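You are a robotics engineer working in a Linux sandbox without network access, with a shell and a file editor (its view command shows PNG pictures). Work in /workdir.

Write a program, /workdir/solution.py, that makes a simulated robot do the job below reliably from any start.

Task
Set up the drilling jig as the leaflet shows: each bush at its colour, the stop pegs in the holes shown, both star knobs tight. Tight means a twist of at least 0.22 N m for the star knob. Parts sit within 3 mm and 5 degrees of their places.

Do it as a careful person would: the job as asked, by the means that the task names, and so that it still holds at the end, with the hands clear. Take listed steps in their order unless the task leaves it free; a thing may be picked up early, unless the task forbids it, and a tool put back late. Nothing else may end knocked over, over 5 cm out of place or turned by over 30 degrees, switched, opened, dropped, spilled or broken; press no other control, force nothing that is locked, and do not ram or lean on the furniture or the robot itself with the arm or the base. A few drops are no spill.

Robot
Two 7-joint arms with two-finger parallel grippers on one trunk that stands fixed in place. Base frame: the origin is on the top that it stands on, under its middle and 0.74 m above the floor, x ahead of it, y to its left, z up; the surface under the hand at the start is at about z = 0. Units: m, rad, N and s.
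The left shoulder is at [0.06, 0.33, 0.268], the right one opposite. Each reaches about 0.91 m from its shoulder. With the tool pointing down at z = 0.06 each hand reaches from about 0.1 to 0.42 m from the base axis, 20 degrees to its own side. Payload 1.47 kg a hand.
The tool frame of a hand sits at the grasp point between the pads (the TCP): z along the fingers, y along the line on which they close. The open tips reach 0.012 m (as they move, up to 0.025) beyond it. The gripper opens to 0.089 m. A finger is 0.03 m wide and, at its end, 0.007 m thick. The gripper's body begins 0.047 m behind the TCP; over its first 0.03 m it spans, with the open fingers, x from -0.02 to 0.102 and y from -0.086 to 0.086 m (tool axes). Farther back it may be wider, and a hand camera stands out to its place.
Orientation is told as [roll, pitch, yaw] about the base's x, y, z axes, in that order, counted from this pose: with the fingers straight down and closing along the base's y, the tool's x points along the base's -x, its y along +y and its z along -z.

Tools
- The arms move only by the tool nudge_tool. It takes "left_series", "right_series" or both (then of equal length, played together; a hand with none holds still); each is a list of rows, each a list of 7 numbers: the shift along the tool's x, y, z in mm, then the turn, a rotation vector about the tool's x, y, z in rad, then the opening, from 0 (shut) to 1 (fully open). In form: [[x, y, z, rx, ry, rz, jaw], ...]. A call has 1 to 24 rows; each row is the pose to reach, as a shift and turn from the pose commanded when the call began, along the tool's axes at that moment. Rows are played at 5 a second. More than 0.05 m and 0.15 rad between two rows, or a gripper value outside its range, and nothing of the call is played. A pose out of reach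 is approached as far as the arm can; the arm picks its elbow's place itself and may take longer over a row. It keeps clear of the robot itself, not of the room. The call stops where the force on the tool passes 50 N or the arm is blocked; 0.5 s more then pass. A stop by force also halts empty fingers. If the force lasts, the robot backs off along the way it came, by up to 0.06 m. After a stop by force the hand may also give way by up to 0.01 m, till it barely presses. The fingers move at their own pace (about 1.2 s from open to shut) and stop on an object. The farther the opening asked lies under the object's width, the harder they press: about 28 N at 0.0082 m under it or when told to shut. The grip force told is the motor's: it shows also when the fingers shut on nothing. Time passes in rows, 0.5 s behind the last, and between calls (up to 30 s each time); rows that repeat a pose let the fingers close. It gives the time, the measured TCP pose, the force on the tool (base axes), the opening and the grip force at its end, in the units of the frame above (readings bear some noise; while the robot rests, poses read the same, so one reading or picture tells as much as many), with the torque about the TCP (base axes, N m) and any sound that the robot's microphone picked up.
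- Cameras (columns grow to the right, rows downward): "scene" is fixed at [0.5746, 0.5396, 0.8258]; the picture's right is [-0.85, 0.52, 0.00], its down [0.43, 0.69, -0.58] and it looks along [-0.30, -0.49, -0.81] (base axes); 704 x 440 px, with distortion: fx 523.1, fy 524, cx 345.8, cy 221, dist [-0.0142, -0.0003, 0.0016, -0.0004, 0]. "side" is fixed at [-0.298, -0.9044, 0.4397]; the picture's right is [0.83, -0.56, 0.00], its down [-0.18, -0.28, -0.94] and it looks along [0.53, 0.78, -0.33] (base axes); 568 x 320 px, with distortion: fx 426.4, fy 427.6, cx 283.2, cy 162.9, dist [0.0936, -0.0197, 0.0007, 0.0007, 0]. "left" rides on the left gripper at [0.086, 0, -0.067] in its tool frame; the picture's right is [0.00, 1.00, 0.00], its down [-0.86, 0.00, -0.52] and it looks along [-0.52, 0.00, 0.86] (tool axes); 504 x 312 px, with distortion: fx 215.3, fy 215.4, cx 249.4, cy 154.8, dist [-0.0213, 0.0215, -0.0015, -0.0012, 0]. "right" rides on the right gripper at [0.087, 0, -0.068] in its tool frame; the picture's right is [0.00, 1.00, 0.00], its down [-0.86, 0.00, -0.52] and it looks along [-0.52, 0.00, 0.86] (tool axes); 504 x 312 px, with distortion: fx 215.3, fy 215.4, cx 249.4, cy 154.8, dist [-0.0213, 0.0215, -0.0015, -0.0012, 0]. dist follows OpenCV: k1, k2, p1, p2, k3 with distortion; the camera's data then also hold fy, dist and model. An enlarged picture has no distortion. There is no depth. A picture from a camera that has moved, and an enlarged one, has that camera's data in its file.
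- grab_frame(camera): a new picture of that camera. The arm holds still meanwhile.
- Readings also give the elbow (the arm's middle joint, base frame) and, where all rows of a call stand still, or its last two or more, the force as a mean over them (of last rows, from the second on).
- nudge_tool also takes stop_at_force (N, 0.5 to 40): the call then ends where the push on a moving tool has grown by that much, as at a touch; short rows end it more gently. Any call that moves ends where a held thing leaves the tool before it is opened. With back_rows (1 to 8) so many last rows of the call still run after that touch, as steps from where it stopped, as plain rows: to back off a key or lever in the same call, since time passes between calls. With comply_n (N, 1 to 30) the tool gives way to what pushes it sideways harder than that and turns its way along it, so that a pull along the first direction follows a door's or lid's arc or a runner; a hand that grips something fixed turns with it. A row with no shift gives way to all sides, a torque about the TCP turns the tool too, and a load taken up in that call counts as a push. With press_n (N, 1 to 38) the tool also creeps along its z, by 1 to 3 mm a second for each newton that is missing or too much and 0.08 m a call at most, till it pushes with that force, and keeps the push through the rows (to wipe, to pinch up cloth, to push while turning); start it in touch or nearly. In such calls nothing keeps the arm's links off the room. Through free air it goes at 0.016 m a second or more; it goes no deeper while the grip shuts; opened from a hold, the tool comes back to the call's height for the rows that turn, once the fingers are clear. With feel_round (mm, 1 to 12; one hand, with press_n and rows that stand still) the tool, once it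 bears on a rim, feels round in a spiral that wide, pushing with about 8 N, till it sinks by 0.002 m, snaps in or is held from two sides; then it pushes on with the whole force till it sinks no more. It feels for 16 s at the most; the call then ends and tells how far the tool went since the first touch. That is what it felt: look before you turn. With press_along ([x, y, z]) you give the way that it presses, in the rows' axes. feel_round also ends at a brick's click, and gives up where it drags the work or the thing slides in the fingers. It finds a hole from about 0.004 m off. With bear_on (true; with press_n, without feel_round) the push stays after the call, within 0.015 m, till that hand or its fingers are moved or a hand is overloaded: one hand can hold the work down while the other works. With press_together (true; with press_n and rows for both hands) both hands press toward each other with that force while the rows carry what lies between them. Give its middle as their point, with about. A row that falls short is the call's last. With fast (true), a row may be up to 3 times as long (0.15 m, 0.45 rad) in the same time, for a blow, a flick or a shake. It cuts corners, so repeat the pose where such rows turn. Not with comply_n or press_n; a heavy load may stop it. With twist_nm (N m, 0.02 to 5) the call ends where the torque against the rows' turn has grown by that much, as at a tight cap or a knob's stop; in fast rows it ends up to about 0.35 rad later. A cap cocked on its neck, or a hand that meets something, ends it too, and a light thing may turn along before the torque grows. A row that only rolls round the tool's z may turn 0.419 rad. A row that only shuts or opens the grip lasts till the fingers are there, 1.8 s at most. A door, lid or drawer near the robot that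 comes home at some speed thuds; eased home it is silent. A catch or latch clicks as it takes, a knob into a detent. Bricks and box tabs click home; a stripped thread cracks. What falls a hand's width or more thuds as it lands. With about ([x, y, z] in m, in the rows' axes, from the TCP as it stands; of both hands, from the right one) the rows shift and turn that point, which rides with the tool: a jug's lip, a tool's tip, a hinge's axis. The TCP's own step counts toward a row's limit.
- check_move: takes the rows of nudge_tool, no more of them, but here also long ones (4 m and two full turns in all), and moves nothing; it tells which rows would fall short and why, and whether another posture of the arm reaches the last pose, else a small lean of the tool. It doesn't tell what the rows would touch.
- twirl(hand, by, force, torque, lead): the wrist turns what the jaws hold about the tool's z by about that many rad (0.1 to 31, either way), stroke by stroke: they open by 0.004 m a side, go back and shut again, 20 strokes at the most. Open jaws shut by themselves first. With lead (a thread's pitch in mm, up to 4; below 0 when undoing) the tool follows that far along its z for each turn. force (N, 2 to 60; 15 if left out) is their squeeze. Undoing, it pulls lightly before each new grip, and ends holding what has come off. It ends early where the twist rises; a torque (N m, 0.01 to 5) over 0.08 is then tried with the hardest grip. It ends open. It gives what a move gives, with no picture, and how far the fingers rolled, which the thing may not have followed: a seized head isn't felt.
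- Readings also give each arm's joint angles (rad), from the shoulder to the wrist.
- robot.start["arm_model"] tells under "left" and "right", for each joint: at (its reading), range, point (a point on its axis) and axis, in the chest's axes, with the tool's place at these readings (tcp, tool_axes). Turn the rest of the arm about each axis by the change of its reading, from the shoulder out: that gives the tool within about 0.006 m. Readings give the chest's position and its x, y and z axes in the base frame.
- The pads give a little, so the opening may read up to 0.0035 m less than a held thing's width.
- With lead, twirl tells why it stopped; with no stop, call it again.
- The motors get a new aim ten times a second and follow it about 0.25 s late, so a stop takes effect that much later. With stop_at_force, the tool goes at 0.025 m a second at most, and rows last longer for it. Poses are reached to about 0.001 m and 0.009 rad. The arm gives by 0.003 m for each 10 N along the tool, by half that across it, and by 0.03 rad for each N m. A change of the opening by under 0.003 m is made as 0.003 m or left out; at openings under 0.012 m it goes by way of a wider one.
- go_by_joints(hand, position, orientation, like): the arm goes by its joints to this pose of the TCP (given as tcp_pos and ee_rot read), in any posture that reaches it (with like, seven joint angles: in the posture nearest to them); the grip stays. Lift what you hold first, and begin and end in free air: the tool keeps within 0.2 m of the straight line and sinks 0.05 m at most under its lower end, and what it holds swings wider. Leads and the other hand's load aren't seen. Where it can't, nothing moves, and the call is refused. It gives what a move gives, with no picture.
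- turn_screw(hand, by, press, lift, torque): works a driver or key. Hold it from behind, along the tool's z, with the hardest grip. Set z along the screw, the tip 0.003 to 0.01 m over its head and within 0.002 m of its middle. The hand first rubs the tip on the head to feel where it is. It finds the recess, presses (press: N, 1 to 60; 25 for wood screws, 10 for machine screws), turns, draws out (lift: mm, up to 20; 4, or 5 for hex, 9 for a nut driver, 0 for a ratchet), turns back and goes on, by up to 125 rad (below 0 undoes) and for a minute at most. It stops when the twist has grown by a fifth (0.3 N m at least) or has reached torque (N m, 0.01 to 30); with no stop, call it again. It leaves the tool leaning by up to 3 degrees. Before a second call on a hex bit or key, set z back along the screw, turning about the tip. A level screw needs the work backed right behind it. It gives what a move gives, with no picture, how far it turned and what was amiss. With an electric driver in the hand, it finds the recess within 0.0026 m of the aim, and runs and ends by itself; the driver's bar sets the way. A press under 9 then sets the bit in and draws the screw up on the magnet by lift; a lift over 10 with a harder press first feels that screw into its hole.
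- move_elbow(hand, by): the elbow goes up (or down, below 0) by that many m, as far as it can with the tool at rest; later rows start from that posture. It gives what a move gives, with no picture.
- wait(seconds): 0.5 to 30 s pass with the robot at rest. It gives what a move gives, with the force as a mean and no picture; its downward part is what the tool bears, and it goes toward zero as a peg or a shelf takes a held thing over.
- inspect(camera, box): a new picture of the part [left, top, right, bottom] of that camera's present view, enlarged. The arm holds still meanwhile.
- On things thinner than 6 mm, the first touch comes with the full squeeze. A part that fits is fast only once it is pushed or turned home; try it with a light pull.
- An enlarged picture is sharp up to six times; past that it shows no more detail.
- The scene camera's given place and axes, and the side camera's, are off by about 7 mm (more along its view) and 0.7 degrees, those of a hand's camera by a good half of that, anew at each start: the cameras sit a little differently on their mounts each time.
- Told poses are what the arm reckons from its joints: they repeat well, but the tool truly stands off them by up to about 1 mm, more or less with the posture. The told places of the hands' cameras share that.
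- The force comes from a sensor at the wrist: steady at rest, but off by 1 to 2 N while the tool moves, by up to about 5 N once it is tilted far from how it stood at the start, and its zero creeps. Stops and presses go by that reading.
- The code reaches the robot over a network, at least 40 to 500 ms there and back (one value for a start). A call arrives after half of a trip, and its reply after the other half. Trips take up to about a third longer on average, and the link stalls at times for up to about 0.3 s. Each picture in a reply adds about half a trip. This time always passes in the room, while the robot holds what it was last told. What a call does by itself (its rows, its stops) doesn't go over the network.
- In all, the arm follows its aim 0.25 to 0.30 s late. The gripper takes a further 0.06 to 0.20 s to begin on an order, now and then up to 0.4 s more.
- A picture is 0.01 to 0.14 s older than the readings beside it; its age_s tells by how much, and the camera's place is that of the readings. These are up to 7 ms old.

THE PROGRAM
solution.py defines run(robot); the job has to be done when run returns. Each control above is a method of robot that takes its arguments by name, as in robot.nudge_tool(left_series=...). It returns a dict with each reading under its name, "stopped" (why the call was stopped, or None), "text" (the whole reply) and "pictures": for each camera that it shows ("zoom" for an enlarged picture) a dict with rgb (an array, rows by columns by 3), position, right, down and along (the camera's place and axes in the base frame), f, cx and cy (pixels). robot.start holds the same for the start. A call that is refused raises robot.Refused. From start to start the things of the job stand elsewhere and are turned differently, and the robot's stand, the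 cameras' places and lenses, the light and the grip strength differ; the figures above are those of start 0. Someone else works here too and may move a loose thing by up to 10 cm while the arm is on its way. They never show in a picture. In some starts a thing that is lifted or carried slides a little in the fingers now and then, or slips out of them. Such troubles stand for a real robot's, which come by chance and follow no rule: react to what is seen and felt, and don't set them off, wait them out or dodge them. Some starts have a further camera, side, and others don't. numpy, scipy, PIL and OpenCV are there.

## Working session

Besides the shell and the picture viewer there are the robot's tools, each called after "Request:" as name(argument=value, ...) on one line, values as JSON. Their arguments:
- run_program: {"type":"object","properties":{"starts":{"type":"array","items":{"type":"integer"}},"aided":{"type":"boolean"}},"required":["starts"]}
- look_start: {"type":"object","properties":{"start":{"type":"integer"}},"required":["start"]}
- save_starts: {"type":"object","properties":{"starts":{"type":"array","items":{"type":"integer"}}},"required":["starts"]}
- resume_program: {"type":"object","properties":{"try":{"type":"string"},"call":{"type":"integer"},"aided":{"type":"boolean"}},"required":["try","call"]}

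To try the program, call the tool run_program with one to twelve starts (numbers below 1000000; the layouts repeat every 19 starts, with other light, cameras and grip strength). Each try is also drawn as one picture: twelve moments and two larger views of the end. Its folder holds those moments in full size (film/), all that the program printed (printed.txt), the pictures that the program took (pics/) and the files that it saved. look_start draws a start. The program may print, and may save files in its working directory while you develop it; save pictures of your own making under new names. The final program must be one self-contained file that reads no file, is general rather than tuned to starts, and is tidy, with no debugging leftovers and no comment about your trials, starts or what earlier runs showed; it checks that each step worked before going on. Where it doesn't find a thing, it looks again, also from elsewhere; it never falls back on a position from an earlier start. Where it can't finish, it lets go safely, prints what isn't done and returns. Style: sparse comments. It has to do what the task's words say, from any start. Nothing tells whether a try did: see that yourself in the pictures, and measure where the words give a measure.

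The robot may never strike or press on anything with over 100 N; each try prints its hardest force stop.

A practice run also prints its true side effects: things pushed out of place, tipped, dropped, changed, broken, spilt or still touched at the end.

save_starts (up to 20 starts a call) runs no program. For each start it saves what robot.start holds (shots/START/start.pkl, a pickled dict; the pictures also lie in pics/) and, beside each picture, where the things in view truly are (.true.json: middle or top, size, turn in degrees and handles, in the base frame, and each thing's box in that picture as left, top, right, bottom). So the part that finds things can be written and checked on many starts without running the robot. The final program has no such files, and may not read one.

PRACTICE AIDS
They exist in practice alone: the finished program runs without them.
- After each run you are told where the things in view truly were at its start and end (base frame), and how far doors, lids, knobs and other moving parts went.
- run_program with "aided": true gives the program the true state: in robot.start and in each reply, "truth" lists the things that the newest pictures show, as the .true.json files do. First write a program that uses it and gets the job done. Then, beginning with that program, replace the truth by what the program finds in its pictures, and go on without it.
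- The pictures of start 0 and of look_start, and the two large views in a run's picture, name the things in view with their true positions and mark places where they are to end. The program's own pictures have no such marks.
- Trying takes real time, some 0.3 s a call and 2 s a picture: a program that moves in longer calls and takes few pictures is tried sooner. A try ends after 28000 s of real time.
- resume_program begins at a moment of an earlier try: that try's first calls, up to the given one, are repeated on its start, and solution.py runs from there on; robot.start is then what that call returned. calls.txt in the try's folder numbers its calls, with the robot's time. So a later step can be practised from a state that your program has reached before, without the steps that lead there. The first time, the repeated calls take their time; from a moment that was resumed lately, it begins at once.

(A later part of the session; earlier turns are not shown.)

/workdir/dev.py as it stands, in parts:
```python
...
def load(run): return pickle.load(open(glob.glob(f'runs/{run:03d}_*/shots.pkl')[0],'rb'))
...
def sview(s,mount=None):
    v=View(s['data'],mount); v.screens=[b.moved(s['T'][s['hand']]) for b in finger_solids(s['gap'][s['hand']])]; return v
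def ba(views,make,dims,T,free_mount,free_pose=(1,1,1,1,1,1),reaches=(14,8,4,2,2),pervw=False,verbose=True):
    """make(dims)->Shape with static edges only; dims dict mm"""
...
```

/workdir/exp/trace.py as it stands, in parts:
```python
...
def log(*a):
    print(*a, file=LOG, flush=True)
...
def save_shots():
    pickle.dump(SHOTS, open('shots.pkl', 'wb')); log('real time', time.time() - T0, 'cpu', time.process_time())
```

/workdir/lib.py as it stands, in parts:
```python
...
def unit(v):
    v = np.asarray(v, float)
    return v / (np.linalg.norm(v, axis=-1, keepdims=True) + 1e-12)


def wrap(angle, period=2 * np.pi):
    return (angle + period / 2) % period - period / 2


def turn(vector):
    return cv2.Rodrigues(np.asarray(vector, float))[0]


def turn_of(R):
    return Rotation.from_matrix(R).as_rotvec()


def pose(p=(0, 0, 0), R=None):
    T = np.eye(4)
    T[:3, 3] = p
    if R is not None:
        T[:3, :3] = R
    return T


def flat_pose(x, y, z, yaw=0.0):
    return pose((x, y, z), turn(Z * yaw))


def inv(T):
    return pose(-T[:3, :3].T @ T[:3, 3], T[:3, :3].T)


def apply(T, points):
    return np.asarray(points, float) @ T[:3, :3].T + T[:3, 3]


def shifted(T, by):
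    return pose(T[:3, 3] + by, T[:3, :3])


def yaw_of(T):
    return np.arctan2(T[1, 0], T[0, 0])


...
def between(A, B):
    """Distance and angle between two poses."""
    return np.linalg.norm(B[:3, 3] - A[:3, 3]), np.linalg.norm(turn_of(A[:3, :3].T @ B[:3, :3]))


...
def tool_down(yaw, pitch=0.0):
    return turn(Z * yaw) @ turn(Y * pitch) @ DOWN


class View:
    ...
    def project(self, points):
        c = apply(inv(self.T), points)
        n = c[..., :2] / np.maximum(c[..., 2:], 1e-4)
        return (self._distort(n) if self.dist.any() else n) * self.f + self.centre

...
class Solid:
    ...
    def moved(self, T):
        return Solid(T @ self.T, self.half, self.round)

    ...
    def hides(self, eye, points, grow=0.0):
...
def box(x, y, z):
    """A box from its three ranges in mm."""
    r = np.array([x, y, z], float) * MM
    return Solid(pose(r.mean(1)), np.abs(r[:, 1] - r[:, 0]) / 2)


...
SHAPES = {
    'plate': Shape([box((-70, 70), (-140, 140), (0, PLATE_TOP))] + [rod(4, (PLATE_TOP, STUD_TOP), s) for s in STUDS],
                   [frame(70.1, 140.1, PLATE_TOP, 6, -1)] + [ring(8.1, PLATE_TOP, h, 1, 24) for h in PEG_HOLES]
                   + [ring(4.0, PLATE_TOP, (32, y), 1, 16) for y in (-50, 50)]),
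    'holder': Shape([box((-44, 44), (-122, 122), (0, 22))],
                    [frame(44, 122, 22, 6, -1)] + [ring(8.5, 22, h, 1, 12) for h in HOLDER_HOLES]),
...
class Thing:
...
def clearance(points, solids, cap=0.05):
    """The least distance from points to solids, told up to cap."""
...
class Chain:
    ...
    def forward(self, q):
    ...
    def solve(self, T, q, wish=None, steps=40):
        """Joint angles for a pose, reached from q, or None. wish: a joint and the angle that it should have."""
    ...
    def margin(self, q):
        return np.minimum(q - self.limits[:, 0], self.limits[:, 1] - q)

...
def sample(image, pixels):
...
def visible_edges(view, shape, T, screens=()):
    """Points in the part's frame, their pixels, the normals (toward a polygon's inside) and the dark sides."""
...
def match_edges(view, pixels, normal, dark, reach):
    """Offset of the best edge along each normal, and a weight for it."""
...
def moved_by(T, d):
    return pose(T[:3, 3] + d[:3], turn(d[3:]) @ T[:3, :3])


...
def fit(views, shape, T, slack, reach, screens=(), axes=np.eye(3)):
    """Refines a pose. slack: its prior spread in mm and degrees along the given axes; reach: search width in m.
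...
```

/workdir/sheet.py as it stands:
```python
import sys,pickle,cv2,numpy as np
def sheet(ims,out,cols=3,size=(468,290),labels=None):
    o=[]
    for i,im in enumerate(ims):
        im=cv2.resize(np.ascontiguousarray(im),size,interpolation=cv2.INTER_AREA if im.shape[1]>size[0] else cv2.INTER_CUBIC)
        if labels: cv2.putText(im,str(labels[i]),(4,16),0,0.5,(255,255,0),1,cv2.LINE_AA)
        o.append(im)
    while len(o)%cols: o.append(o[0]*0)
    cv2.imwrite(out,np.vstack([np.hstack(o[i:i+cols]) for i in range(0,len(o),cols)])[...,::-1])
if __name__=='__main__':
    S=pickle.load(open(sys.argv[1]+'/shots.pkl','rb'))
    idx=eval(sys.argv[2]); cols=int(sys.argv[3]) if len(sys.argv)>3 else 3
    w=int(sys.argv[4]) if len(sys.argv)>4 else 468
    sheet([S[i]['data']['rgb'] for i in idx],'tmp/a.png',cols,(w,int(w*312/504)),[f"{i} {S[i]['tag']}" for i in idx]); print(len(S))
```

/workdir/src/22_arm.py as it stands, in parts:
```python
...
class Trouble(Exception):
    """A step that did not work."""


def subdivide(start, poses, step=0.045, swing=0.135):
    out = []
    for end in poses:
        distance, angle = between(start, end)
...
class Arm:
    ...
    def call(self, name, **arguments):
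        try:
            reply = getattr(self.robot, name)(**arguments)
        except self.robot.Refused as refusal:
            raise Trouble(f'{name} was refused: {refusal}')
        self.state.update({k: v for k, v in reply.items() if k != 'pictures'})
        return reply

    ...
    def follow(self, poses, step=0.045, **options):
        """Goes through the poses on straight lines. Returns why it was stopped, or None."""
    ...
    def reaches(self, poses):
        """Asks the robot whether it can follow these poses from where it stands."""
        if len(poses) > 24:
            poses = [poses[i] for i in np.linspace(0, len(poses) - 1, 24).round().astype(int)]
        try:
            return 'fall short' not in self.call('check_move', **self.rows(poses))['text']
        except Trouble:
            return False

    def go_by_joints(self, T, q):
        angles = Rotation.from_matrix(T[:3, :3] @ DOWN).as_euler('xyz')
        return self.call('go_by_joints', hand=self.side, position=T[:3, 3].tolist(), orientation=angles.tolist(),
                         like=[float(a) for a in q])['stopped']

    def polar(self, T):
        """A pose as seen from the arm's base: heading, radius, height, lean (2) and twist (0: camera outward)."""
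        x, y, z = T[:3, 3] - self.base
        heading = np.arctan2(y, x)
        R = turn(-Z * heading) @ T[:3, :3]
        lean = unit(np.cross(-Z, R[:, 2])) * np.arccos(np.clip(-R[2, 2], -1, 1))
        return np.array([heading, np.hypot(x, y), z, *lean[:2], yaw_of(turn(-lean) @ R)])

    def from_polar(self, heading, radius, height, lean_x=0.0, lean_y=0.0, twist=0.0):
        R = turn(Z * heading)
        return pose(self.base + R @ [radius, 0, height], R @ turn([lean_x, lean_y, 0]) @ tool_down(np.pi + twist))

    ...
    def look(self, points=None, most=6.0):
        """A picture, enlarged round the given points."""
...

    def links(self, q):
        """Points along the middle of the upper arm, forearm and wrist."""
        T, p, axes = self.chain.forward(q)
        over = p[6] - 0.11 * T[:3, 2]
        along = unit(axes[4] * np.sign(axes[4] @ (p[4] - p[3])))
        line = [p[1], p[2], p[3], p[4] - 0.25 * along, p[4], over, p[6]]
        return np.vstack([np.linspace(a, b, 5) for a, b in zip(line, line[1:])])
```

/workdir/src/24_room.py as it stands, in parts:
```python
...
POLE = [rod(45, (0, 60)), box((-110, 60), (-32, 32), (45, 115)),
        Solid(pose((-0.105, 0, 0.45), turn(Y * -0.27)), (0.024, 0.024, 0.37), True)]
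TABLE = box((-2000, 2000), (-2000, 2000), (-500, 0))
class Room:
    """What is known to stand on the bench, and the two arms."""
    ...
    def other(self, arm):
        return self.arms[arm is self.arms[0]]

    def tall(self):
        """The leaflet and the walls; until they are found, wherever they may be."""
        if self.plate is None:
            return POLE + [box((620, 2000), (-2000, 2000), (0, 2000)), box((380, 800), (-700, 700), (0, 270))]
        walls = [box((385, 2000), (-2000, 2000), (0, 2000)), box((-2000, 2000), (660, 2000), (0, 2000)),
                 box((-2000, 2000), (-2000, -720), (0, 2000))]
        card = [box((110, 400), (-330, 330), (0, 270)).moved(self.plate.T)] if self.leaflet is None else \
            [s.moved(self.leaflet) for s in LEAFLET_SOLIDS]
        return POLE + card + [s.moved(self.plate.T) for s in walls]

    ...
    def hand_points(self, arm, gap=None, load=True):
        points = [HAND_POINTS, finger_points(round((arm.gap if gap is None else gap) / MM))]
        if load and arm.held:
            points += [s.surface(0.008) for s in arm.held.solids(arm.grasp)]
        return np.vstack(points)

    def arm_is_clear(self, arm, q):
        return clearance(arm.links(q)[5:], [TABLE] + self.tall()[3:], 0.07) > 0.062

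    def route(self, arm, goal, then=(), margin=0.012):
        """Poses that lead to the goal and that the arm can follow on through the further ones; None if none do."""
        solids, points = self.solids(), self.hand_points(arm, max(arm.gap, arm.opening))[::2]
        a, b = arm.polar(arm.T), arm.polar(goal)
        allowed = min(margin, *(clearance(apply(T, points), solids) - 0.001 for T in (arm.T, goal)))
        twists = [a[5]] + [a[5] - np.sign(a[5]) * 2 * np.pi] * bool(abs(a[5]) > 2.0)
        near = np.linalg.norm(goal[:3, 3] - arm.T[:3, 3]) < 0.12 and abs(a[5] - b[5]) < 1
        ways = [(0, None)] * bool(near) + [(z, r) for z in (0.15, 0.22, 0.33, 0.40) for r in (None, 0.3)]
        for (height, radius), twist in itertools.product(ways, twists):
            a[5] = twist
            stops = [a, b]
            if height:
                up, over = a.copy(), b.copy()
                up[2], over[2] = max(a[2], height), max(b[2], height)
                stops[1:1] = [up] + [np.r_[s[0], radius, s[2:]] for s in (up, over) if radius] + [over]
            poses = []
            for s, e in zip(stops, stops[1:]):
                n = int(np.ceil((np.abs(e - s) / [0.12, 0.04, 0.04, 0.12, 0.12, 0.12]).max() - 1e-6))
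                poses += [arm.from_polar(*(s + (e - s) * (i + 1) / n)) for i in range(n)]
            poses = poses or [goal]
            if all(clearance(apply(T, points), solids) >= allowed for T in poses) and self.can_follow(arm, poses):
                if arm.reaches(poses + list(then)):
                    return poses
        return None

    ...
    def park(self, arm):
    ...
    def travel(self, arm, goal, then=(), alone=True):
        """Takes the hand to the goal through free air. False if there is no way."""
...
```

View /workdir/tmp/a.png

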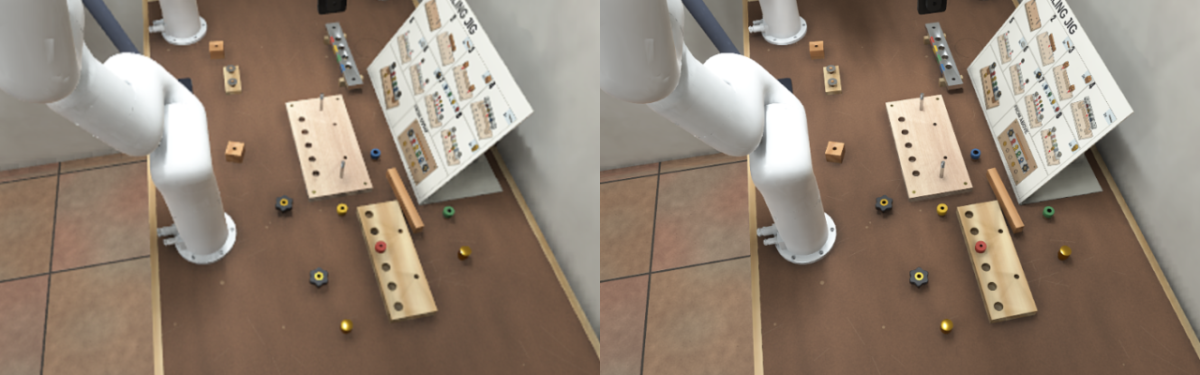

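```bash
cd /workdir; python3 - <<'EOF'
s=open('src/22_arm.py').read()
old=s[s.index('    def links(self, q):'):]
s=s.replace(old,'''    def links(self, q):
        """Points that lie within 0.05 of the skin of the upper arm, elbow, forearm and wrist."""
        T, p, axes = self.chain.forward(q)
        over = p[6] - 0.11 * T[:3, 2]
        along = unit(axes[4] * np.sign(axes[4] @ (p[4] - p[3])))
        line = [p[1], p[2], p[3], p[4] - 0.28 * along, p[4], over, p[6]]
        wide = [(p[3], axes[3] * 0.065), (p[4] - 0.28 * along, axes[3] * 0.055), (p[4], axes[5] * 0.04)]
        pairs = list(zip(line, line[1:])) + [(c - d, c + d) for c, d in wide]
        return np.vstack([np.linspace(a, b, 5) for a, b in pairs])
''')
open('src/22_arm.py','w').write(s)
s=open('src/24_room.py').read()
s=s.replace('''            return POLE + [box((620, 2000), (-2000, 2000), (0, 2000)), box((380, 800), (-700, 700), (0, 270))]
        walls = [box((385, 2000), (-2000, 2000), (0, 2000)), box((-2000, 2000), (660, 2000), (0, 2000)),
                 box((-2000, 2000), (-2000, -720), (0, 2000))]
''','''            return POLE + [box((620, 2000), (-2000, 2000), (0, 2000)), box((-2000, 2000), (500, 2000), (0, 2000)),
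                           box((380, 800), (-700, 700), (0, 270))]
        walls = [box((385, 2000), (-2000, 2000), (0, 2000)), box((-2000, 2000), (675, 2000), (0, 2000))]
''')
s=s.replace("[TABLE] + self.tall()[3:], 0.07) > 0.062","[TABLE] + self.tall(), 0.07) > 0.06")
s+='''
    def posture(self, arm, T):
        """A posture for the pose with room to spare at its joints and round its links, or None."""
        q = arm.chain.posture(T)
        if q is None or (arm.chain.margin(q) < [0.1, 0.1, 0.1, 0.03, 0.1, 0.1, 0.25]).any():
            return None
        return q if self.arm_is_clear(arm, q) else None

    def in_sight(self, eye, point, solids):
        return not any(s.hides(eye, np.array([point]))[0] for s in solids)

    def vantages(self, arm, point, distance, cost, pitches=(0.0, 0.2, 0.4, 0.54)):
        """Tool poses from which the camera sees the point, cheapest first; cost takes the way from point to camera."""
        heading = arm.polar(pose(point))[0]
        solids, points = self.solids(), self.hand_points(arm)[::3]
        screens = self.tall() + solids[-4:]
        options = []
        for twist, pitch in itertools.product(np.linspace(-2.4, 2.4, 13), pitches):
            R = tool_down(heading + np.pi + twist, pitch)
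            back = -R @ arm.camera[:3, :3] @ unit([0, -0.12, 1])
            T = pose(point + distance * back - R @ arm.camera[:3, 3], R)
            options.append((cost(back, R) + 0.03 * abs(arm.polar(T)[5] - arm.polar(arm.T)[5]), len(options), T, back))
        for _, _, T, back in sorted(options):
            if (self.in_sight(point + distance * back, point + 0.01 * back, screens)
                    and clearance(apply(T, points), solids) > 0.025 and self.posture(arm, T) is not None):
                yield T

    def go_to_see(self, arm, point, distance, cost=lambda back, R: 1 - back[2], **options):
        return any(self.travel(arm, T) for T in itertools.islice(self.vantages(arm, point, distance, cost, **options), 5))
'''
open('src/24_room.py','w').write(s)
EOF
cat > exp/e3.py <<'EOF'
def run(robot):
    room = Room(robot)
    th = {t['name']: t for t in robot.start['truth']}
    try:
        for arm in room.arms:
            arm.follow([shifted(arm.T, Z * max(0.0, 0.37 - arm.T[2, 3]))])
        for arm in room.arms:
            room.park(arm)
        arm = room.arms[1]
        log(room.go_to_see(arm, np.array([0.3, 0.0, 0]), 0.46)); v = arm.look()
        z = 0.018; xs, ys = np.arange(0.1, 0.55, 0.002), np.arange(-0.4, 0.5, 0.002)
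        P = np.stack([*np.meshgrid(xs, ys, indexing='ij'), np.full((len(xs), len(ys)), z)], -1)
        g = sample(v.rgb, v.project(P)).astype(np.float32)[..., 2]
        m = ndimage.minimum_filter(cv2.medianBlur(g.astype(np.uint8), 15), (50, 120)).astype(float)
        m = ndimage.uniform_filter((m > 0.8 * m[:150].max()) * 1.0, 15)[:150]
        i, j = np.array(np.nonzero(m > 0.99 * m.max())).mean(1)
        T, sc = fit([v], SHAPES['plate'], flat_pose(0.1 + i * 0.002, -0.4 + j * 0.002, 0), (20, 20, 0, 0, 0, 5), 0.025)
        log('plate', T[:3, 3], sc)
        room.plate = Thing('plate', T); room.things.append(room.plate)
        if sc < 0.5: return
        for arm in room.arms[::-1]:
            s = 1 if arm.side == 'left' else -1
            for x, y in [(-0.19, 0.14), (0.1, 0.14), (0.1, 0.45), (-0.19, 0.45)]:
                p = apply(T, [x, s * y, 0]); p[0] = max(p[0], 0.15)
                ok = any(room.go_to_see(arm, p, d) for d in (0.36, 0.44)); log(p, ok)
                if ok: arm.look()
            for yaw in (0, 1.57, 3.14, -1.57):
                for pitch in (0.0, 0.54):
                    c = apply(T, [0, 0, 0.018])
                    ok = room.go_to_see(arm, c, 0.26, lambda back, R: abs(wrap(yaw_of(R) - np.pi - yaw)), pitches=(pitch,)); log(yaw, pitch, ok)
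                    if ok: arm.look(apply(T, SHAPES['plate'].edges[:, :3]) * 1.0 + 0, 1.5) if 0 else arm.look(c + (apply(T, SHAPES['plate'].edges[:, :3]) - c) * 1.1)
    finally:
        save_shots()
EOF
./mk exp/trace.py exp/e3.py
```

```text
844 solution.py
```

Request:
run_program(starts=[2], aided=true)

```text
start 2: the program crashed; ended at 96 s after 87 calls; force stops 0; side effects: none; picture: runs/007_start2/film.png
truly, at the start (base frame, m): pinned fence middle [0.479, -0.336, 0.019], turned -84.0 degrees; red drill bush middle [0.398, -0.435, 0.022], turned -90.0 degrees; yellow drill bush middle [0.346, -0.332, 0.013], turned -51.0 degrees; green drill bush middle [0.562, -0.38, 0.013], turned -173.0 degrees; blue drill bush middle [0.455, -0.205, 0.013], turned -143.0 degrees; guide bar middle [0.461, 0.12, 0.027], turned -89.0 degrees; riser block middle [0.141, 0.214, 0.015], turned 175.0 degrees; wide washer middle [0.168, 0.128, 0.023], turned -92.0 degrees; brass stop peg middle [0.294, -0.573, 0.016], turned -177.0 degrees; riser block middle [0.146, -0.136, 0.015], turned -111.0 degrees; wide washer middle [0.167, 0.08, 0.023], turned -92.0 degrees; brass stop peg middle [0.559, -0.475, 0.016], turned 46.0 degrees; star knob middle [0.23, -0.295, 0.013], turned -46.0 degrees; star knob middle [0.266, -0.47, 0.013], turned -43.0 degrees; leaflet middle [0.611, -0.133, 0.133], turned -90.0 degrees; bush holder middle [0.422, -0.455, 0.011], turned -90.0 degrees
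truly, at the end (base frame, m): pinned fence middle [0.479, -0.336, 0.019], turned -84.0 degrees; red drill bush middle [0.398, -0.435, 0.022], turned -90.0 degrees; yellow drill bush middle [0.346, -0.332, 0.013], turned -51.0 degrees; green drill bush middle [0.562, -0.38, 0.013], turned -173.0 degrees; blue drill bush middle [0.455, -0.205, 0.013], turned -143.0 degrees; guide bar middle [0.461, 0.12, 0.027], turned -89.0 degrees; riser block middle [0.141, 0.214, 0.015], turned 175.0 degrees; wide washer middle [0.168, 0.128, 0.023], turned -92.0 degrees; brass stop peg middle [0.294, -0.573, 0.016], turned -177.0 degrees; riser block middle [0.146, -0.136, 0.015], turned -111.0 degrees; wide washer middle [0.167, 0.08, 0.023], turned -92.0 degrees; brass stop peg middle [0.559, -0.475, 0.016], turned 46.0 degrees; star knob middle [0.23, -0.295, 0.013], turned -46.0 degrees; star knob middle [0.266, -0.47, 0.013], turned -43.0 degrees; washer holder middle [0.167, 0.104, 0.013], turned -92.0 degrees; bar rest middle [0.461, 0.12, 0.01], turned -89.0 degrees
Traceback (most recent call last):
  File "solution.py", line 836, in run
    ok = any(room.go_to_see(arm, p, d) for d in (0.36, 0.44)); log(p, ok)
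  File "solution.py", line 836, in <genexpr>
    ok = any(room.go_to_see(arm, p, d) for d in (0.36, 0.44)); log(p, ok)
             ~~~~~~~~~~~~~~^^^^^^^^^^^
  File "solution.py", line 673, in go_to_see
    return any(self.travel(arm, T) for T in itertools.islice(self.vantages(arm, point, distance, cost, **options), 5))
  File "solution.py", line 673, in <genexpr>
    return any(self.travel(arm, T) for T in itertools.islice(self.vantages(arm, point, distance, cost, **options), 5))
               ~~~~~~~~~~~^^^^^^^^
  File "solution.py", line 643, in travel
    raise Trouble(f'the {arm.side} arm did not arrive ({stopped})')
<run_path>.Trouble: the left arm did not arrive (stopped in row 19 (left hand): the arm was blocked (forearm on something outside); the commanded pose is now the measured one)
```

```bash
cd /workdir; grep -v picture runs/007_start2/log.txt | cut -c1-200 | tail -n 12;  grep '^plate' runs/007_start2/log.txt; cat > t6.py <<'EOF'
from dev import *
s=pickle.load(open('shots/2/start.pkl','rb'))
class R: start=s
room=Room(R); a=room.arms[0]
for q in ([0.41,-1.13,0.17,2.68,0.22,1.13,-0.18], eval(sys.argv[1])):
    L=a.links(np.array(q)); print(a.chain.forward(q)[1][3], L.max(0), L.min(0))
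EOF
python3 t6.py "$(grep leant runs/007_start2/log.txt | sed 's/.* q \[\([^]]*\)\].*/\1/' | awk '{printf "[%s,%s,%s,%s,%s,%s,%s]",$1,$2,$3,$4,$5,$6,$7}')"
```

```text
-1.57 0.54 True
   #74 r nudge_tool 0.8s t=70.4 5  p [ 339.1 -219.8  370.5] F [-0.6  0.3 -0.2] gap 88.8 q [ 0.68 -0.61 -0.2   2.16 -0.11  1.57 -0.83] 
   #75 r go_by_joints 0.9s t=72.2 0  p [ 280.5 -330.9  560.1] F [-0.4 -0.4 -0.4] gap 88.8 q [-0.   -0.51 -0.    1.48  0.    2.16 -0.  ] 
   #77 l nudge_tool 2.7s t=78.0 24  p [201.1  15.9 263.6] F [-0.1  0.2 -0.3] gap 88.8 q [ 0.86 -0.48  0.03  2.43  0.44  1.23 -1.74] 
[ 0.166 -0.012  0.   ] True
   #80 l nudge_tool 2.6s t=84.2 24  p [342.    7.1 258.8] F [ 0.3  0.2 -0.3] gap 88.8 q [ 0.31 -0.51  0.55  2.52  0.23  0.66 -0.03] 
   #81 l nudge_tool 1.2s t=86.4 6  p [378.9  14.2 254.3] F [ 0.   0.2 -0.5] gap 88.8 q [ 0.08 -0.51  0.76  2.52  0.15  0.54  0.43] 
[ 0.456 -0.012  0.   ] True
   #84 l nudge_tool 1.7s t=90.5 10  p [413.1 284.5 265.1] F [ 0.   0.1 -0.4] gap 88.8 q [-0.2  -0.75  0.38  2.66  0.12  0.83  0.39] 
[0.455 0.298 0.   ] True
   #87 l nudge_tool 2.2s t=95.6 22  p [248.8 324.8 264.3] F [0.4 0.2 0. ] gap 88.8 q [ 0.34 -1.01 -0.34  2.64 -0.1   1.57 -1.48] the left forearm leant on something, up to 27 N | stops so far: 1 | sto
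real time 96.70124197006226 cpu 1.960254895
plate [ 0.356 -0.152  0.   ] 0.7128868425252831
[-0.166  0.418  0.44 ] [0.226 0.475 0.566] [-0.196  0.194  0.268]
[-0.143  0.42   0.466] [0.278 0.482 0.55 ] [-0.174  0.33   0.268]
```

```bash
cd /workdir; python3 - <<'EOF'
s=open('src/24_room.py').read()
a=s.index('    def route(self'); b=s.index('    def posture(self, arm, T):')
s=s[:a]+'''    def line_is_clear(self, start, end, points, solids):
        least = min(0.01, *(clearance(apply(T, points), solids) - 0.001 for T in (start, end)))
        return all(clearance(apply(T, points), solids) >= least for T in subdivide(start, [end], 0.015, 0.08))

    def swing_is_clear(self, arm, q0, q1, points, solids):
        """Whether the hand and arm stay in free air, and near the straight line, while the joints go from q0 to q1."""
        steps = np.linspace(q0, q1, int(np.abs(q1 - q0).max() / 0.08) + 3)
        poses = [arm.chain.forward(q)[0] for q in steps]
        path = np.array([T[:3, 3] for T in poses])
        off_line = np.linalg.norm(np.cross(path - path[0], unit(path[-1] - path[0])), axis=1).max()
        if off_line > 0.16 or path[:, 2].min() < min(path[0, 2], path[-1, 2]) - 0.035:
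            return False
        tall = [TABLE] + self.tall()
        room = min(0.06, *(clearance(arm.links(q)[5:], tall, 0.07) - 0.003 for q in (q0, q1)))
        least = min(0.03, *(clearance(apply(T, points), solids) - 0.004 for T in (poses[0], poses[-1])))
        return least > 0.006 and all(clearance(apply(T, points), solids) >= least for T in poses) \\
            and all(clearance(arm.links(q)[5:], tall, 0.07) >= room for q in steps)

    def route(self, arm, goal):
        """Legs (pose, joint angles or None for a straight line) that lead to the goal; None if there is no way."""
        solids, points = self.solids(), self.hand_points(arm, max(arm.gap, arm.opening))[::2]
        here, there = arm.polar(arm.T), arm.polar(goal)
        distance, angle = between(arm.T, goal)
        if distance < 0.13 and angle < 0.5 and abs(here[5] - there[5]) < 1 \\
                and self.line_is_clear(arm.T, goal, points, solids) and arm.reaches([goal]):
            return [(goal, None)]
        for radius, height in itertools.product((None, 0.3), (0.0, 0.15, 0.22, 0.34, 0.42)):
            up, over = (shifted(T, Z * max(0.0, height - T[2, 3])) for T in (arm.T, goal))
            stops = [over]
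            if radius:
                middle = (here + there) / 2
                stops.insert(0, arm.from_polar(middle[0], radius, max(height, middle[2]), twist=middle[5]))
            angles = [arm.chain.solve(up, arm.q)] + [self.posture(arm, T) for T in stops]
            if any(q is None for q in angles) or (not height and min(here[2], there[2]) < 0.11):
                continue
            if (self.line_is_clear(arm.T, up, points, solids) and self.line_is_clear(over, goal, points, solids)
                    and all(self.swing_is_clear(arm, a, b, points, solids) for a, b in zip(angles, angles[1:]))
                    and (height <= here[2] or arm.reaches([up]))):
                return [(up, None)] * bool(height > here[2]) + list(zip(stops, angles[1:])) \\
                    + [(goal, None)] * bool(height > there[2])
        return None

    def travel(self, arm, goal, alone=True):
        """Takes the hand to the goal through free air. False if there is no way."""
        if alone:
            self.park(self.other(arm))
        legs = self.route(arm, goal)
        for T, q in legs or []:
            try:
                stopped = arm.follow([T]) if q is None else arm.go_by_joints(T, q)
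            except Refusal:
                return False
            if stopped:
                raise Trouble(f'the {arm.side} arm was stopped on its way: {stopped}')
        return bool(legs) and between(arm.T, goal)[0] < 0.01

    def park(self, arm):
        rest = arm.from_polar(0.0, 0.22, 0.56)
        if between(arm.T, rest)[0] < 0.01 or self.travel(arm, rest, alone=False):
            return
        arm.follow([shifted(arm.T, Z * max(0.0, 0.38 - arm.T[2, 3]))])
        arm.go_by_joints(rest, arm.chain.posture(rest))

'''+s[b:]
open('src/24_room.py','w').write(s)
s=open('src/22_arm.py').read()
s=s.replace('''    """A step that did not work."""
''','''    """A step that did not work."""


class Refusal(Trouble):
    """A call that the robot would not make; nothing has moved."""
''').replace("raise Trouble(f'{name} was refused","raise Refusal(f'{name} was refused").replace('''        except Trouble:
            return False''','''        except Refusal:
            return False''')
s=s.replace('''        if len(poses) > 24:
            poses = [poses[i] for i in np.linspace(0, len(poses) - 1, 24).round().astype(int)]
''','')
open('src/22_arm.py','w').write(s)
EOF
./mk exp/trace.py exp/e3.py
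```

```text
850 solution.py
```

Request:
run_program(starts=[21,27,33,37], aided=true)

```text
start 21: the program ran to its end; ended at 12 s after 6 calls; force stops 0; side effects: none; picture: runs/008_start21/film.png
truly, at the start (base frame, m): pinned fence middle [0.479, -0.336, 0.019], turned -84.0 degrees; red drill bush middle [0.398, -0.435, 0.022], turned -90.0 degrees; yellow drill bush middle [0.346, -0.332, 0.013], turned -51.0 degrees; green drill bush middle [0.562, -0.38, 0.013], turned -173.0 degrees; blue drill bush middle [0.455, -0.205, 0.013], turned -143.0 degrees; guide bar middle [0.461, 0.12, 0.027], turned -89.0 degrees; riser block middle [0.141, 0.214, 0.015], turned 175.0 degrees; wide washer middle [0.168, 0.128, 0.023], turned -92.0 degrees; brass stop peg middle [0.294, -0.573, 0.016], turned -177.0 degrees; riser block middle [0.146, -0.136, 0.015], turned -111.0 degrees; wide washer middle [0.167, 0.08, 0.023], turned -92.0 degrees; brass stop peg middle [0.559, -0.475, 0.016], turned 46.0 degrees; star knob middle [0.23, -0.295, 0.013], turned -46.0 degrees; star knob middle [0.266, -0.47, 0.013], turned -43.0 degrees; leaflet middle [0.611, -0.133, 0.133], turned -90.0 degrees; bush holder middle [0.422, -0.455, 0.011], turned -90.0 degrees
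truly, at the end (base frame, m): pinned fence middle [0.479, -0.336, 0.019], turned -84.0 degrees; red drill bush middle [0.398, -0.435, 0.022], turned -90.0 degrees; yellow drill bush middle [0.346, -0.332, 0.013], turned -51.0 degrees; green drill bush middle [0.562, -0.38, 0.013], turned -173.0 degrees; blue drill bush middle [0.455, -0.205, 0.013], turned -143.0 degrees; guide bar middle [0.461, 0.12, 0.027], turned -89.0 degrees; riser block middle [0.141, 0.214, 0.015], turned 175.0 degrees; wide washer middle [0.168, 0.128, 0.023], turned -92.0 degrees; brass stop peg middle [0.294, -0.573, 0.016], turned -177.0 degrees; riser block middle [0.146, -0.136, 0.015], turned -111.0 degrees; wide washer middle [0.167, 0.08, 0.023], turned -92.0 degrees; brass stop peg middle [0.559, -0.475, 0.016], turned 46.0 degrees; star knob middle [0.23, -0.295, 0.013], turned -46.0 degrees; star knob middle [0.266, -0.47, 0.013], turned -43.0 degrees; washer holder middle [0.167, 0.104, 0.013], turned -92.0 degrees; bar rest middle [0.461, 0.12, 0.01], turned -89.0 degrees

start 27: the program ran to its end; ended at 134 s after 80 calls; force stops 0; side effects: none; picture: runs/008_start27/film.png
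truly, at the start (base frame, m): pinned fence middle [0.505, -0.14, 0.019], turned 172.0 degrees; red drill bush middle [0.305, -0.171, 0.01], turned -136.0 degrees; yellow drill bush middle [0.195, 0.034, 0.013], turned 101.0 degrees; green drill bush middle [0.305, -0.26, 0.013], turned 39.0 degrees; blue drill bush middle [0.291, -0.114, 0.013], turned -97.0 degrees; guide bar middle [0.345, 0.387, 0.027], turned -86.0 degrees; riser block middle [0.142, 0.22, 0.015], turned -16.0 degrees; wide washer middle [0.162, 0.442, 0.023], turned -91.0 degrees; brass stop peg middle [0.233, -0.315, 0.016], turned 27.0 degrees; riser block middle [0.211, 0.283, 0.015], turned 67.0 degrees; wide washer middle [0.161, 0.394, 0.023], turned -91.0 degrees; brass stop peg middle [0.432, -0.41, 0.016], turned 145.0 degrees; star knob middle [0.204, -0.115, 0.013], turned -80.0 degrees; star knob middle [0.152, -0.216, 0.013], turned 152.0 degrees; bush holder middle [0.379, -0.197, 0.011], turned -89.0 degrees; leaflet middle [0.548, 0.163, 0.133], turned -82.0 degrees
truly, at the end (base frame, m): pinned fence middle [0.505, -0.14, 0.019], turned 172.0 degrees; red drill bush middle [0.305, -0.171, 0.01], turned -136.0 degrees; yellow drill bush middle [0.195, 0.034, 0.013], turned 101.0 degrees; green drill bush middle [0.305, -0.26, 0.013], turned 39.0 degrees; blue drill bush middle [0.291, -0.114, 0.013], turned -97.0 degrees; guide bar middle [0.345, 0.387, 0.027], turned -86.0 degrees; riser block middle [0.142, 0.22, 0.015], turned -16.0 degrees; wide washer middle [0.162, 0.442, 0.023], turned -91.0 degrees; brass stop peg middle [0.233, -0.315, 0.016], turned 27.0 degrees; riser block middle [0.211, 0.283, 0.015], turned 67.0 degrees; wide washer middle [0.161, 0.394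, 0.023], turned -91.0 degrees; brass stop peg middle [0.432, -0.41, 0.016], turned 145.0 degrees; star knob middle [0.204, -0.115, 0.013], turned -80.0 degrees; star knob middle [0.152, -0.216, 0.013], turned 152.0 degrees; bush holder middle [0.379, -0.197, 0.011], turned -89.0 degrees; leaflet middle [0.548, 0.163, 0.133], turned -82.0 degrees

start 33: the program ran to its end; ended at 143 s after 74 calls; force stops 0; side effects: none; picture: runs/008_start33/film.png
truly, at the start (base frame, m): pinned fence middle [0.539, -0.254, 0.022], turned -154.0 degrees; red drill bush middle [0.411, -0.215, 0.022], turned -91.0 degrees; yellow drill bush middle [0.288, -0.187, 0.013], turned 173.0 degrees; green drill bush middle [0.41, -0.255, 0.022], turned -91.0 degrees; blue drill bush middle [0.458, -0.035, 0.013], turned -15.0 degrees; guide bar middle [0.407, 0.313, 0.027], turned -73.0 degrees; riser block middle [0.237, 0.09, 0.015], turned -30.0 degrees; brass stop peg middle [0.409, -0.295, 0.024], turned -91.0 degrees; riser block middle [0.28, 0.266, 0.015], turned 7.0 degrees; wide washer middle [0.187, 0.337, 0.023], turned -55.0 degrees; brass stop peg middle [0.221, -0.282, 0.016], turned 140.0 degrees; star knob middle [0.183, -0.206, 0.013], turned 98.0 degrees; star knob middle [0.302, -0.294, 0.013], turned 141.0 degrees; bush holder middle [0.434, -0.235, 0.011], turned -91.0 degrees; leaflet middle [0.619, 0.053, 0.133], turned -91.0 degrees; bar rest middle [0.407, 0.313, 0.01], turned -73.0 degrees
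truly, at the end (base frame, m): pinned fence middle [0.539, -0.254, 0.022], turned -154.0 degrees; red drill bush middle [0.411, -0.215, 0.022], turned -91.0 degrees; yellow drill bush middle [0.288, -0.187, 0.013], turned 173.0 degrees; green drill bush middle [0.41, -0.255, 0.022], turned -91.0 degrees; blue drill bush middle [0.458, -0.035, 0.013], turned -15.0 degrees; guide bar middle [0.407, 0.313, 0.027], turned -73.0 degrees; riser block middle [0.237, 0.09, 0.015], turned -30.0 degrees; wide washer middle [0.16, 0.376, 0.023], turned -55.0 degrees; brass stop peg middle [0.409, -0.295, 0.024], turned -91.0 degrees; riser block middle [0.28, 0.266, 0.015], turned 7.0 degrees; wide washer middle [0.187, 0.337, 0.023], turned -55.0 degrees; brass stop peg middle [0.221, -0.282, 0.016], turned 140.0 degrees; star knob middle [0.183, -0.206, 0.013], turned 98.0 degrees; star knob middle [0.302, -0.294, 0.013], turned 141.0 degrees; bush holder middle [0.434, -0.235, 0.011], turned -91.0 degrees; leaflet middle [0.619, 0.053, 0.133], turned -91.0 degrees

start 37: the program ran to its end; ended at 163 s after 90 calls; force stops 0; side effects: none; picture: runs/008_start37/film.png
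truly, at the start (base frame, m): pinned fence middle [0.526, -0.328, 0.019], turned 133.0 degrees; red drill bush middle [0.325, -0.287, 0.022], turned -95.0 degrees; yellow drill bush middle [0.416, -0.125, 0.013], turned 169.0 degrees; green drill bush middle [0.322, -0.327, 0.022], turned -95.0 degrees; blue drill bush middle [0.454, -0.21, 0.013], turned -24.0 degrees; guide bar middle [0.389, 0.299, 0.027], turned -97.0 degrees; riser block middle [0.074, 0.206, 0.015], turned -10.0 degrees; wide washer middle [0.288, 0.263, 0.023], turned -100.0 degrees; brass stop peg middle [0.319, -0.367, 0.024], turned -95.0 degrees; riser block middle [0.152, 0.025, 0.015], turned -58.0 degrees; wide washer middle [0.28, 0.216, 0.023], turned -100.0 degrees; brass stop peg middle [0.315, -0.407, 0.024], turned -95.0 degrees; star knob middle [0.153, -0.062, 0.013], turned 149.0 degrees; star knob middle [0.193, -0.235, 0.013], turned -63.0 degrees; bush holder middle [0.348, -0.309, 0.011], turned -95.0 degrees; leaflet middle [0.569, 0.0, 0.133], turned -90.0 degrees
truly, at the end (base frame, m): pinned fence middle [0.526, -0.328, 0.019], turned 133.0 degrees; red drill bush middle [0.325, -0.287, 0.022], turned -95.0 degrees; yellow drill bush middle [0.416, -0.125, 0.013], turned 169.0 degrees; green drill bush middle [0.322, -0.327, 0.022], turned -95.0 degrees; blue drill bush middle [0.454, -0.21, 0.013], turned -24.0 degrees; guide bar middle [0.389, 0.299, 0.027], turned -97.0 degrees; riser block middle [0.074, 0.206, 0.015], turned -10.0 degrees; wide washer middle [0.288, 0.263, 0.023], turned -100.0 degrees; brass stop peg middle [0.319, -0.367, 0.024], turned -95.0 degrees; riser block middle [0.152, 0.025, 0.015], turned -58.0 degrees; wide washer middle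 [0.28, 0.216, 0.023], turned -100.0 degrees; brass stop peg middle [0.315, -0.407, 0.024], turned -95.0 degrees; star knob middle [0.153, -0.062, 0.013], turned 149.0 degrees; star knob middle [0.193, -0.235, 0.013], turned -63.0 degrees; leaflet middle [0.569, 0.0, 0.133], turned -90.0 degrees; bush holder middle [0.348, -0.309, 0.011], turned -95.0 degrees
```

```bash
cd /workdir; grep -h 'real time\|^plate\|leant\|refused\|False' runs/008*/log.txt | cut -c1-150; sed -i "s/def load(run): .*/def load(run,start='*'): return pickle.load(open(glob.glob(f'runs\/{run:03d}_start{start}\/shots.pkl')[0],'rb'))/" dev.py; python3 -c "
from dev import *
ims=[load(8,21)[0]['data']['rgb']]
for st in (27,33,37):
    S=load(8,st); ims+=[s['data']['rgb'] for s in S[1:5]]
sheet(ims[:1]+ims[1:12],'tmp/a.png',3,(468,290))"
```

```text
plate [0.311 0.273 0.   ] 0.013786636167444029
real time 9.40090298652649 cpu 0.499723198
plate [0.307 0.099 0.   ] 0.9641319067690106
real time 106.60885524749756 cpu 2.23890181
plate [0.351 0.051 0.   ] 0.9490324110615668
real time 106.9032633304596 cpu 2.189770297
plate [ 0.307 -0.004  0.   ] 0.9911031366463119
real time 118.86345553398132 cpu 2.384325527
```

View /workdir/tmp/a.png

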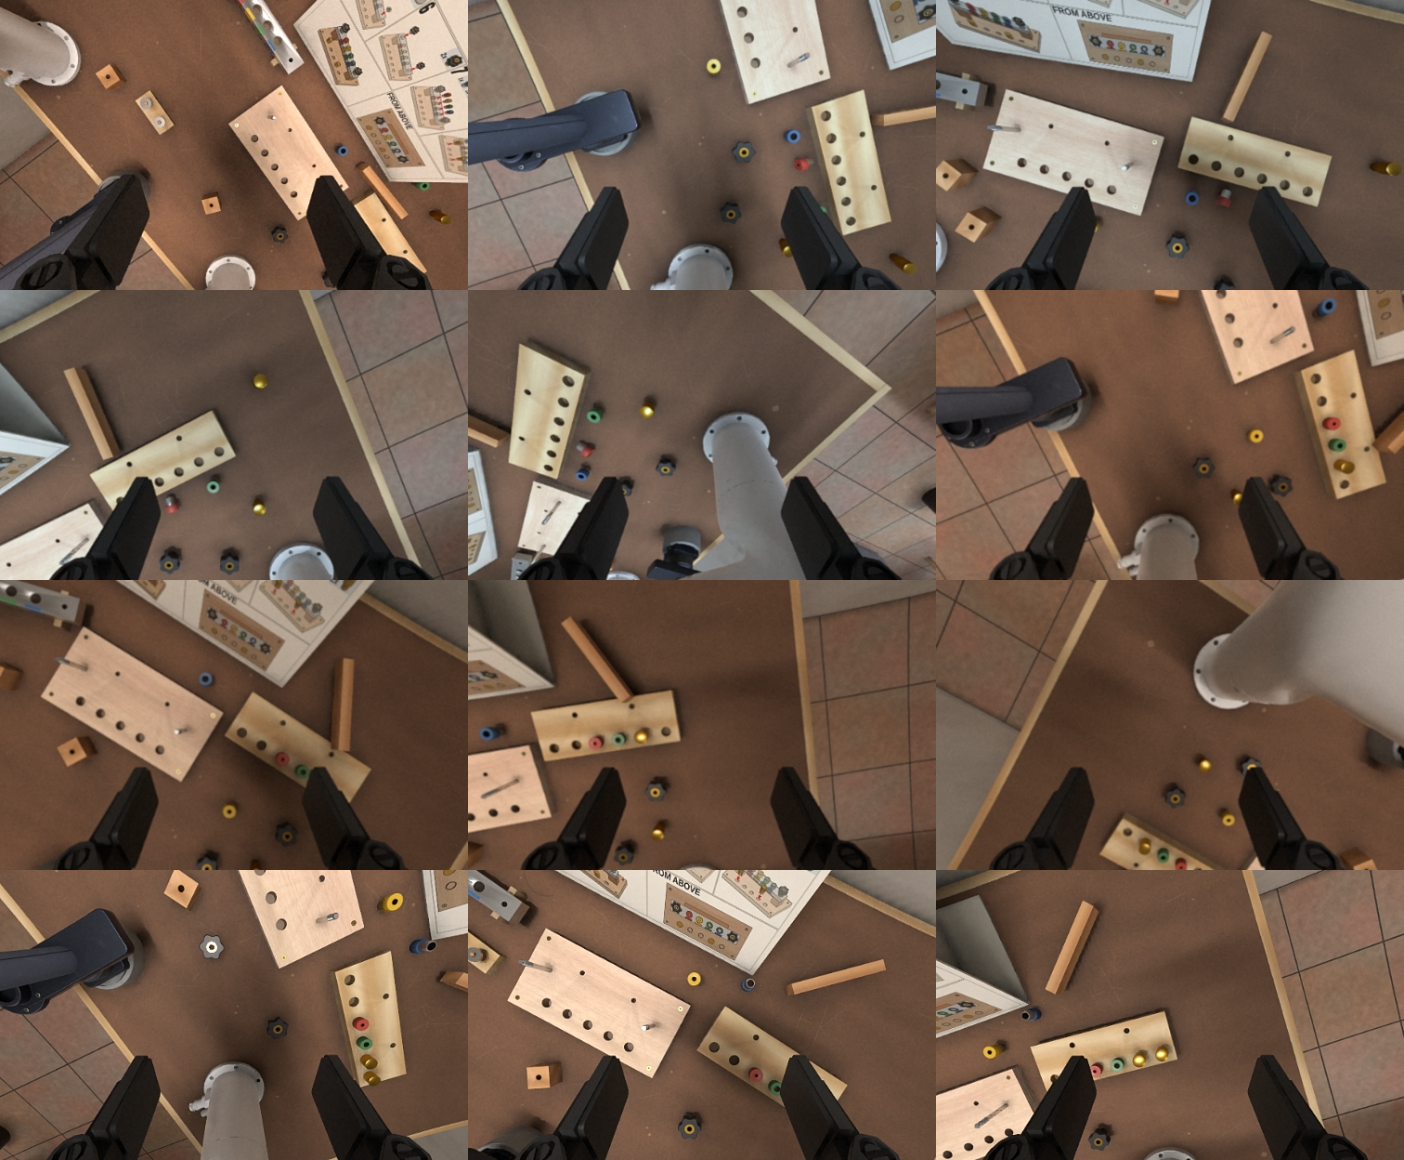

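```bash
cd /workdir; cat > t7.py <<'EOF'
from dev import *
sh=SHAPES['plate']
for st,P in((27,(.307,.099)),(33,(.351,.051)),(37,(.307,-.004))):
    S=load(8,st)
    for hand in('right','left'):
        V=[sview(s) for s in S if s['hand']==hand][-8:]
        T=flat_pose(*P,0)
        T,_=fit(V,sh,T,(5,5,3,0,0,2),0.008)
        _,T,M=ba(V,lambda d:sh,{},T,True,reaches=(12,6,3,2,2),verbose=False)
        obs=[]
        for v in V:
            p,u,n,dk=visible_edges(v,sh,T,v.screens); o,w=match_edges(v,u,n,dk,2.5); obs.append((v,p,u+o[:,None]*n,n,w,v.f.copy(),v.centre.copy()))
        def res(x,free,split=False):
            Mx=M@pose(x[:3]*1e-3,turn(x[3:6]*1e-3)); Tn=moved_by(T,x[6:12]*1e-3); r=[]
            for v,p,u,n,w,f,c in obs:
                v.mount=Mx; k=f[0]/215.3; v.f=f*(1+x[12:14]/215.3); v.centre=c+x[14:16]*k
                r.append(((v.project(apply(Tn,p))-u)*n).sum(1)*w)
            return (r,Mx,Tn) if split else np.r_[np.concatenate(r),x[:12]*0.02,x[12:]*(0.02 if free else 1e3)]
        for free in(1,0):
            s=least_squares(res,np.zeros(16),args=(free,),loss='cauchy',f_scale=0.5); r,Mx,Tn=res(s.x,free,True)
            print(st,hand,free,'cost %.0f'%s.cost,'M',(Mx[:3,3]*1e3).round(1),np.degrees(turn_of(Mx[:3,:3])).round(2),'T',(Tn[:3,3]*1e3).round(1),np.degrees(turn_of(Tn[:3,:3])).round(2),s.x[12:].round(2) if free else '')
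        D=np.array([np.r_[(d:=inv(Tn)@fit([v],sh,Tn,(3,3,3,2,2,1),1.5e-3)[0])[:3,3]*1e3,np.degrees(turn_of(d[:3,:3]))] for v in V]); print('    per-view sd',D.std(0).round(2),'mean',D.mean(0).round(2))
EOF
python3 t7.py
```

```text
27 right 1 cost 66 M [-3.6 -1.3 -0.5] [-0.37  0.08 -0.56] T [305.   99.4   0.1] [-0.19 -0.22  0.81] [ 1.85  2.   -0.7   0.59]
27 right 0 cost 70 M [-3.2 -1.4  1.5] [-0.28  0.19 -0.72] T [305.   99.4   0.3] [-0.24 -0.32  0.97] 
    per-view sd [0.19 0.13 0.2  0.11 0.21 0.03] mean [-0.    0.03  0.03  0.03  0.07  0.  ]
27 left 1 cost 43 M [0.5 1.  0.7] [-0.14  0.06 -0.21] T [304.7  99.5  -0.7] [-0.   -0.19  0.13] [ 0.82  1.07 -0.49  0.05]
27 left 0 cost 46 M [1.1 1.2 1.7] [-0.09  0.04 -0.02] T [304.7  99.5  -0.7] [ 0.05 -0.25 -0.07] 
    per-view sd [0.11 0.1  0.16 0.04 0.09 0.01] mean [ 0.01 -0.    0.01 -0.   -0.02 -0.01]
33 right 1 cost 64 M [ 0.2 -3.6 -6.9] [-0.35  0.3   0.06] T [354.9  50.4  -0.3] [ 0.04 -0.25 -0.1 ] [ 2.22  2.46 -0.22  0.19]
33 right 0 cost 67 M [ 0.3 -3.3 -4.4] [-0.25  0.37 -0.15] T [354.9  50.4  -0.1] [-0.02 -0.33  0.1 ] 
    per-view sd [0.13 0.14 0.27 0.08 0.15 0.03] mean [ 0.02  0.02  0.07  0.03  0.04 -0.  ]
33 left 1 cost 42 M [-0.6  5.2  3. ] [-0.21 -0.22  0.07] T [355.   50.6  -0.9] [ 0.08 -0.05 -0.4 ] [ 2.35  2.58 -0.24  0.79]
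33 left 0 cost 46 M [-0.2  5.   5.7] [-0.07 -0.28  0.24] T [355.   50.6  -0.6] [ 0.15 -0.18 -0.58] 
    per-view sd [0.11 0.07 0.15 0.09 0.1  0.03] mean [ 0.02  0.01  0.04 -0.03 -0.01  0.  ]
37 right 1 cost 46 M [-1.4 -0.6 -1.4] [ 0.18 -0.41  0.22] T [305.1  -0.5  -0.5] [-0.05 -0.05 -0.02] [ 2.18  2.57 -0.45 -0.14]
37 right 0 cost 55 M [-1.2  0.   1.1] [ 0.26 -0.35  0.12] T [305.1  -0.5  -0.3] [-0.09 -0.1   0.07] 
    per-view sd [0.14 0.09 0.22 0.09 0.06 0.03] mean [ 0.05 -0.01 -0.    0.   -0.01 -0.01]
37 left 1 cost 79 M [-2.5 -1.4 -3.2] [-0.24  0.16  0.01] T [304.7  -0.8  -0.9] [-0.03 -0.19 -0.23] [ 2.95  3.2  -0.44  0.35]
37 left 0 cost 84 M [-1.9 -1.2  0.1] [-0.13  0.11  0.31] T [304.7  -0.8  -0.6] [ 0.04 -0.26 -0.55] 
    per-view sd [0.12 0.11 0.33 0.04 0.19 0.02] mean [ 0.03 -0.02  0.16 -0.03  0.09 -0.  ]
```

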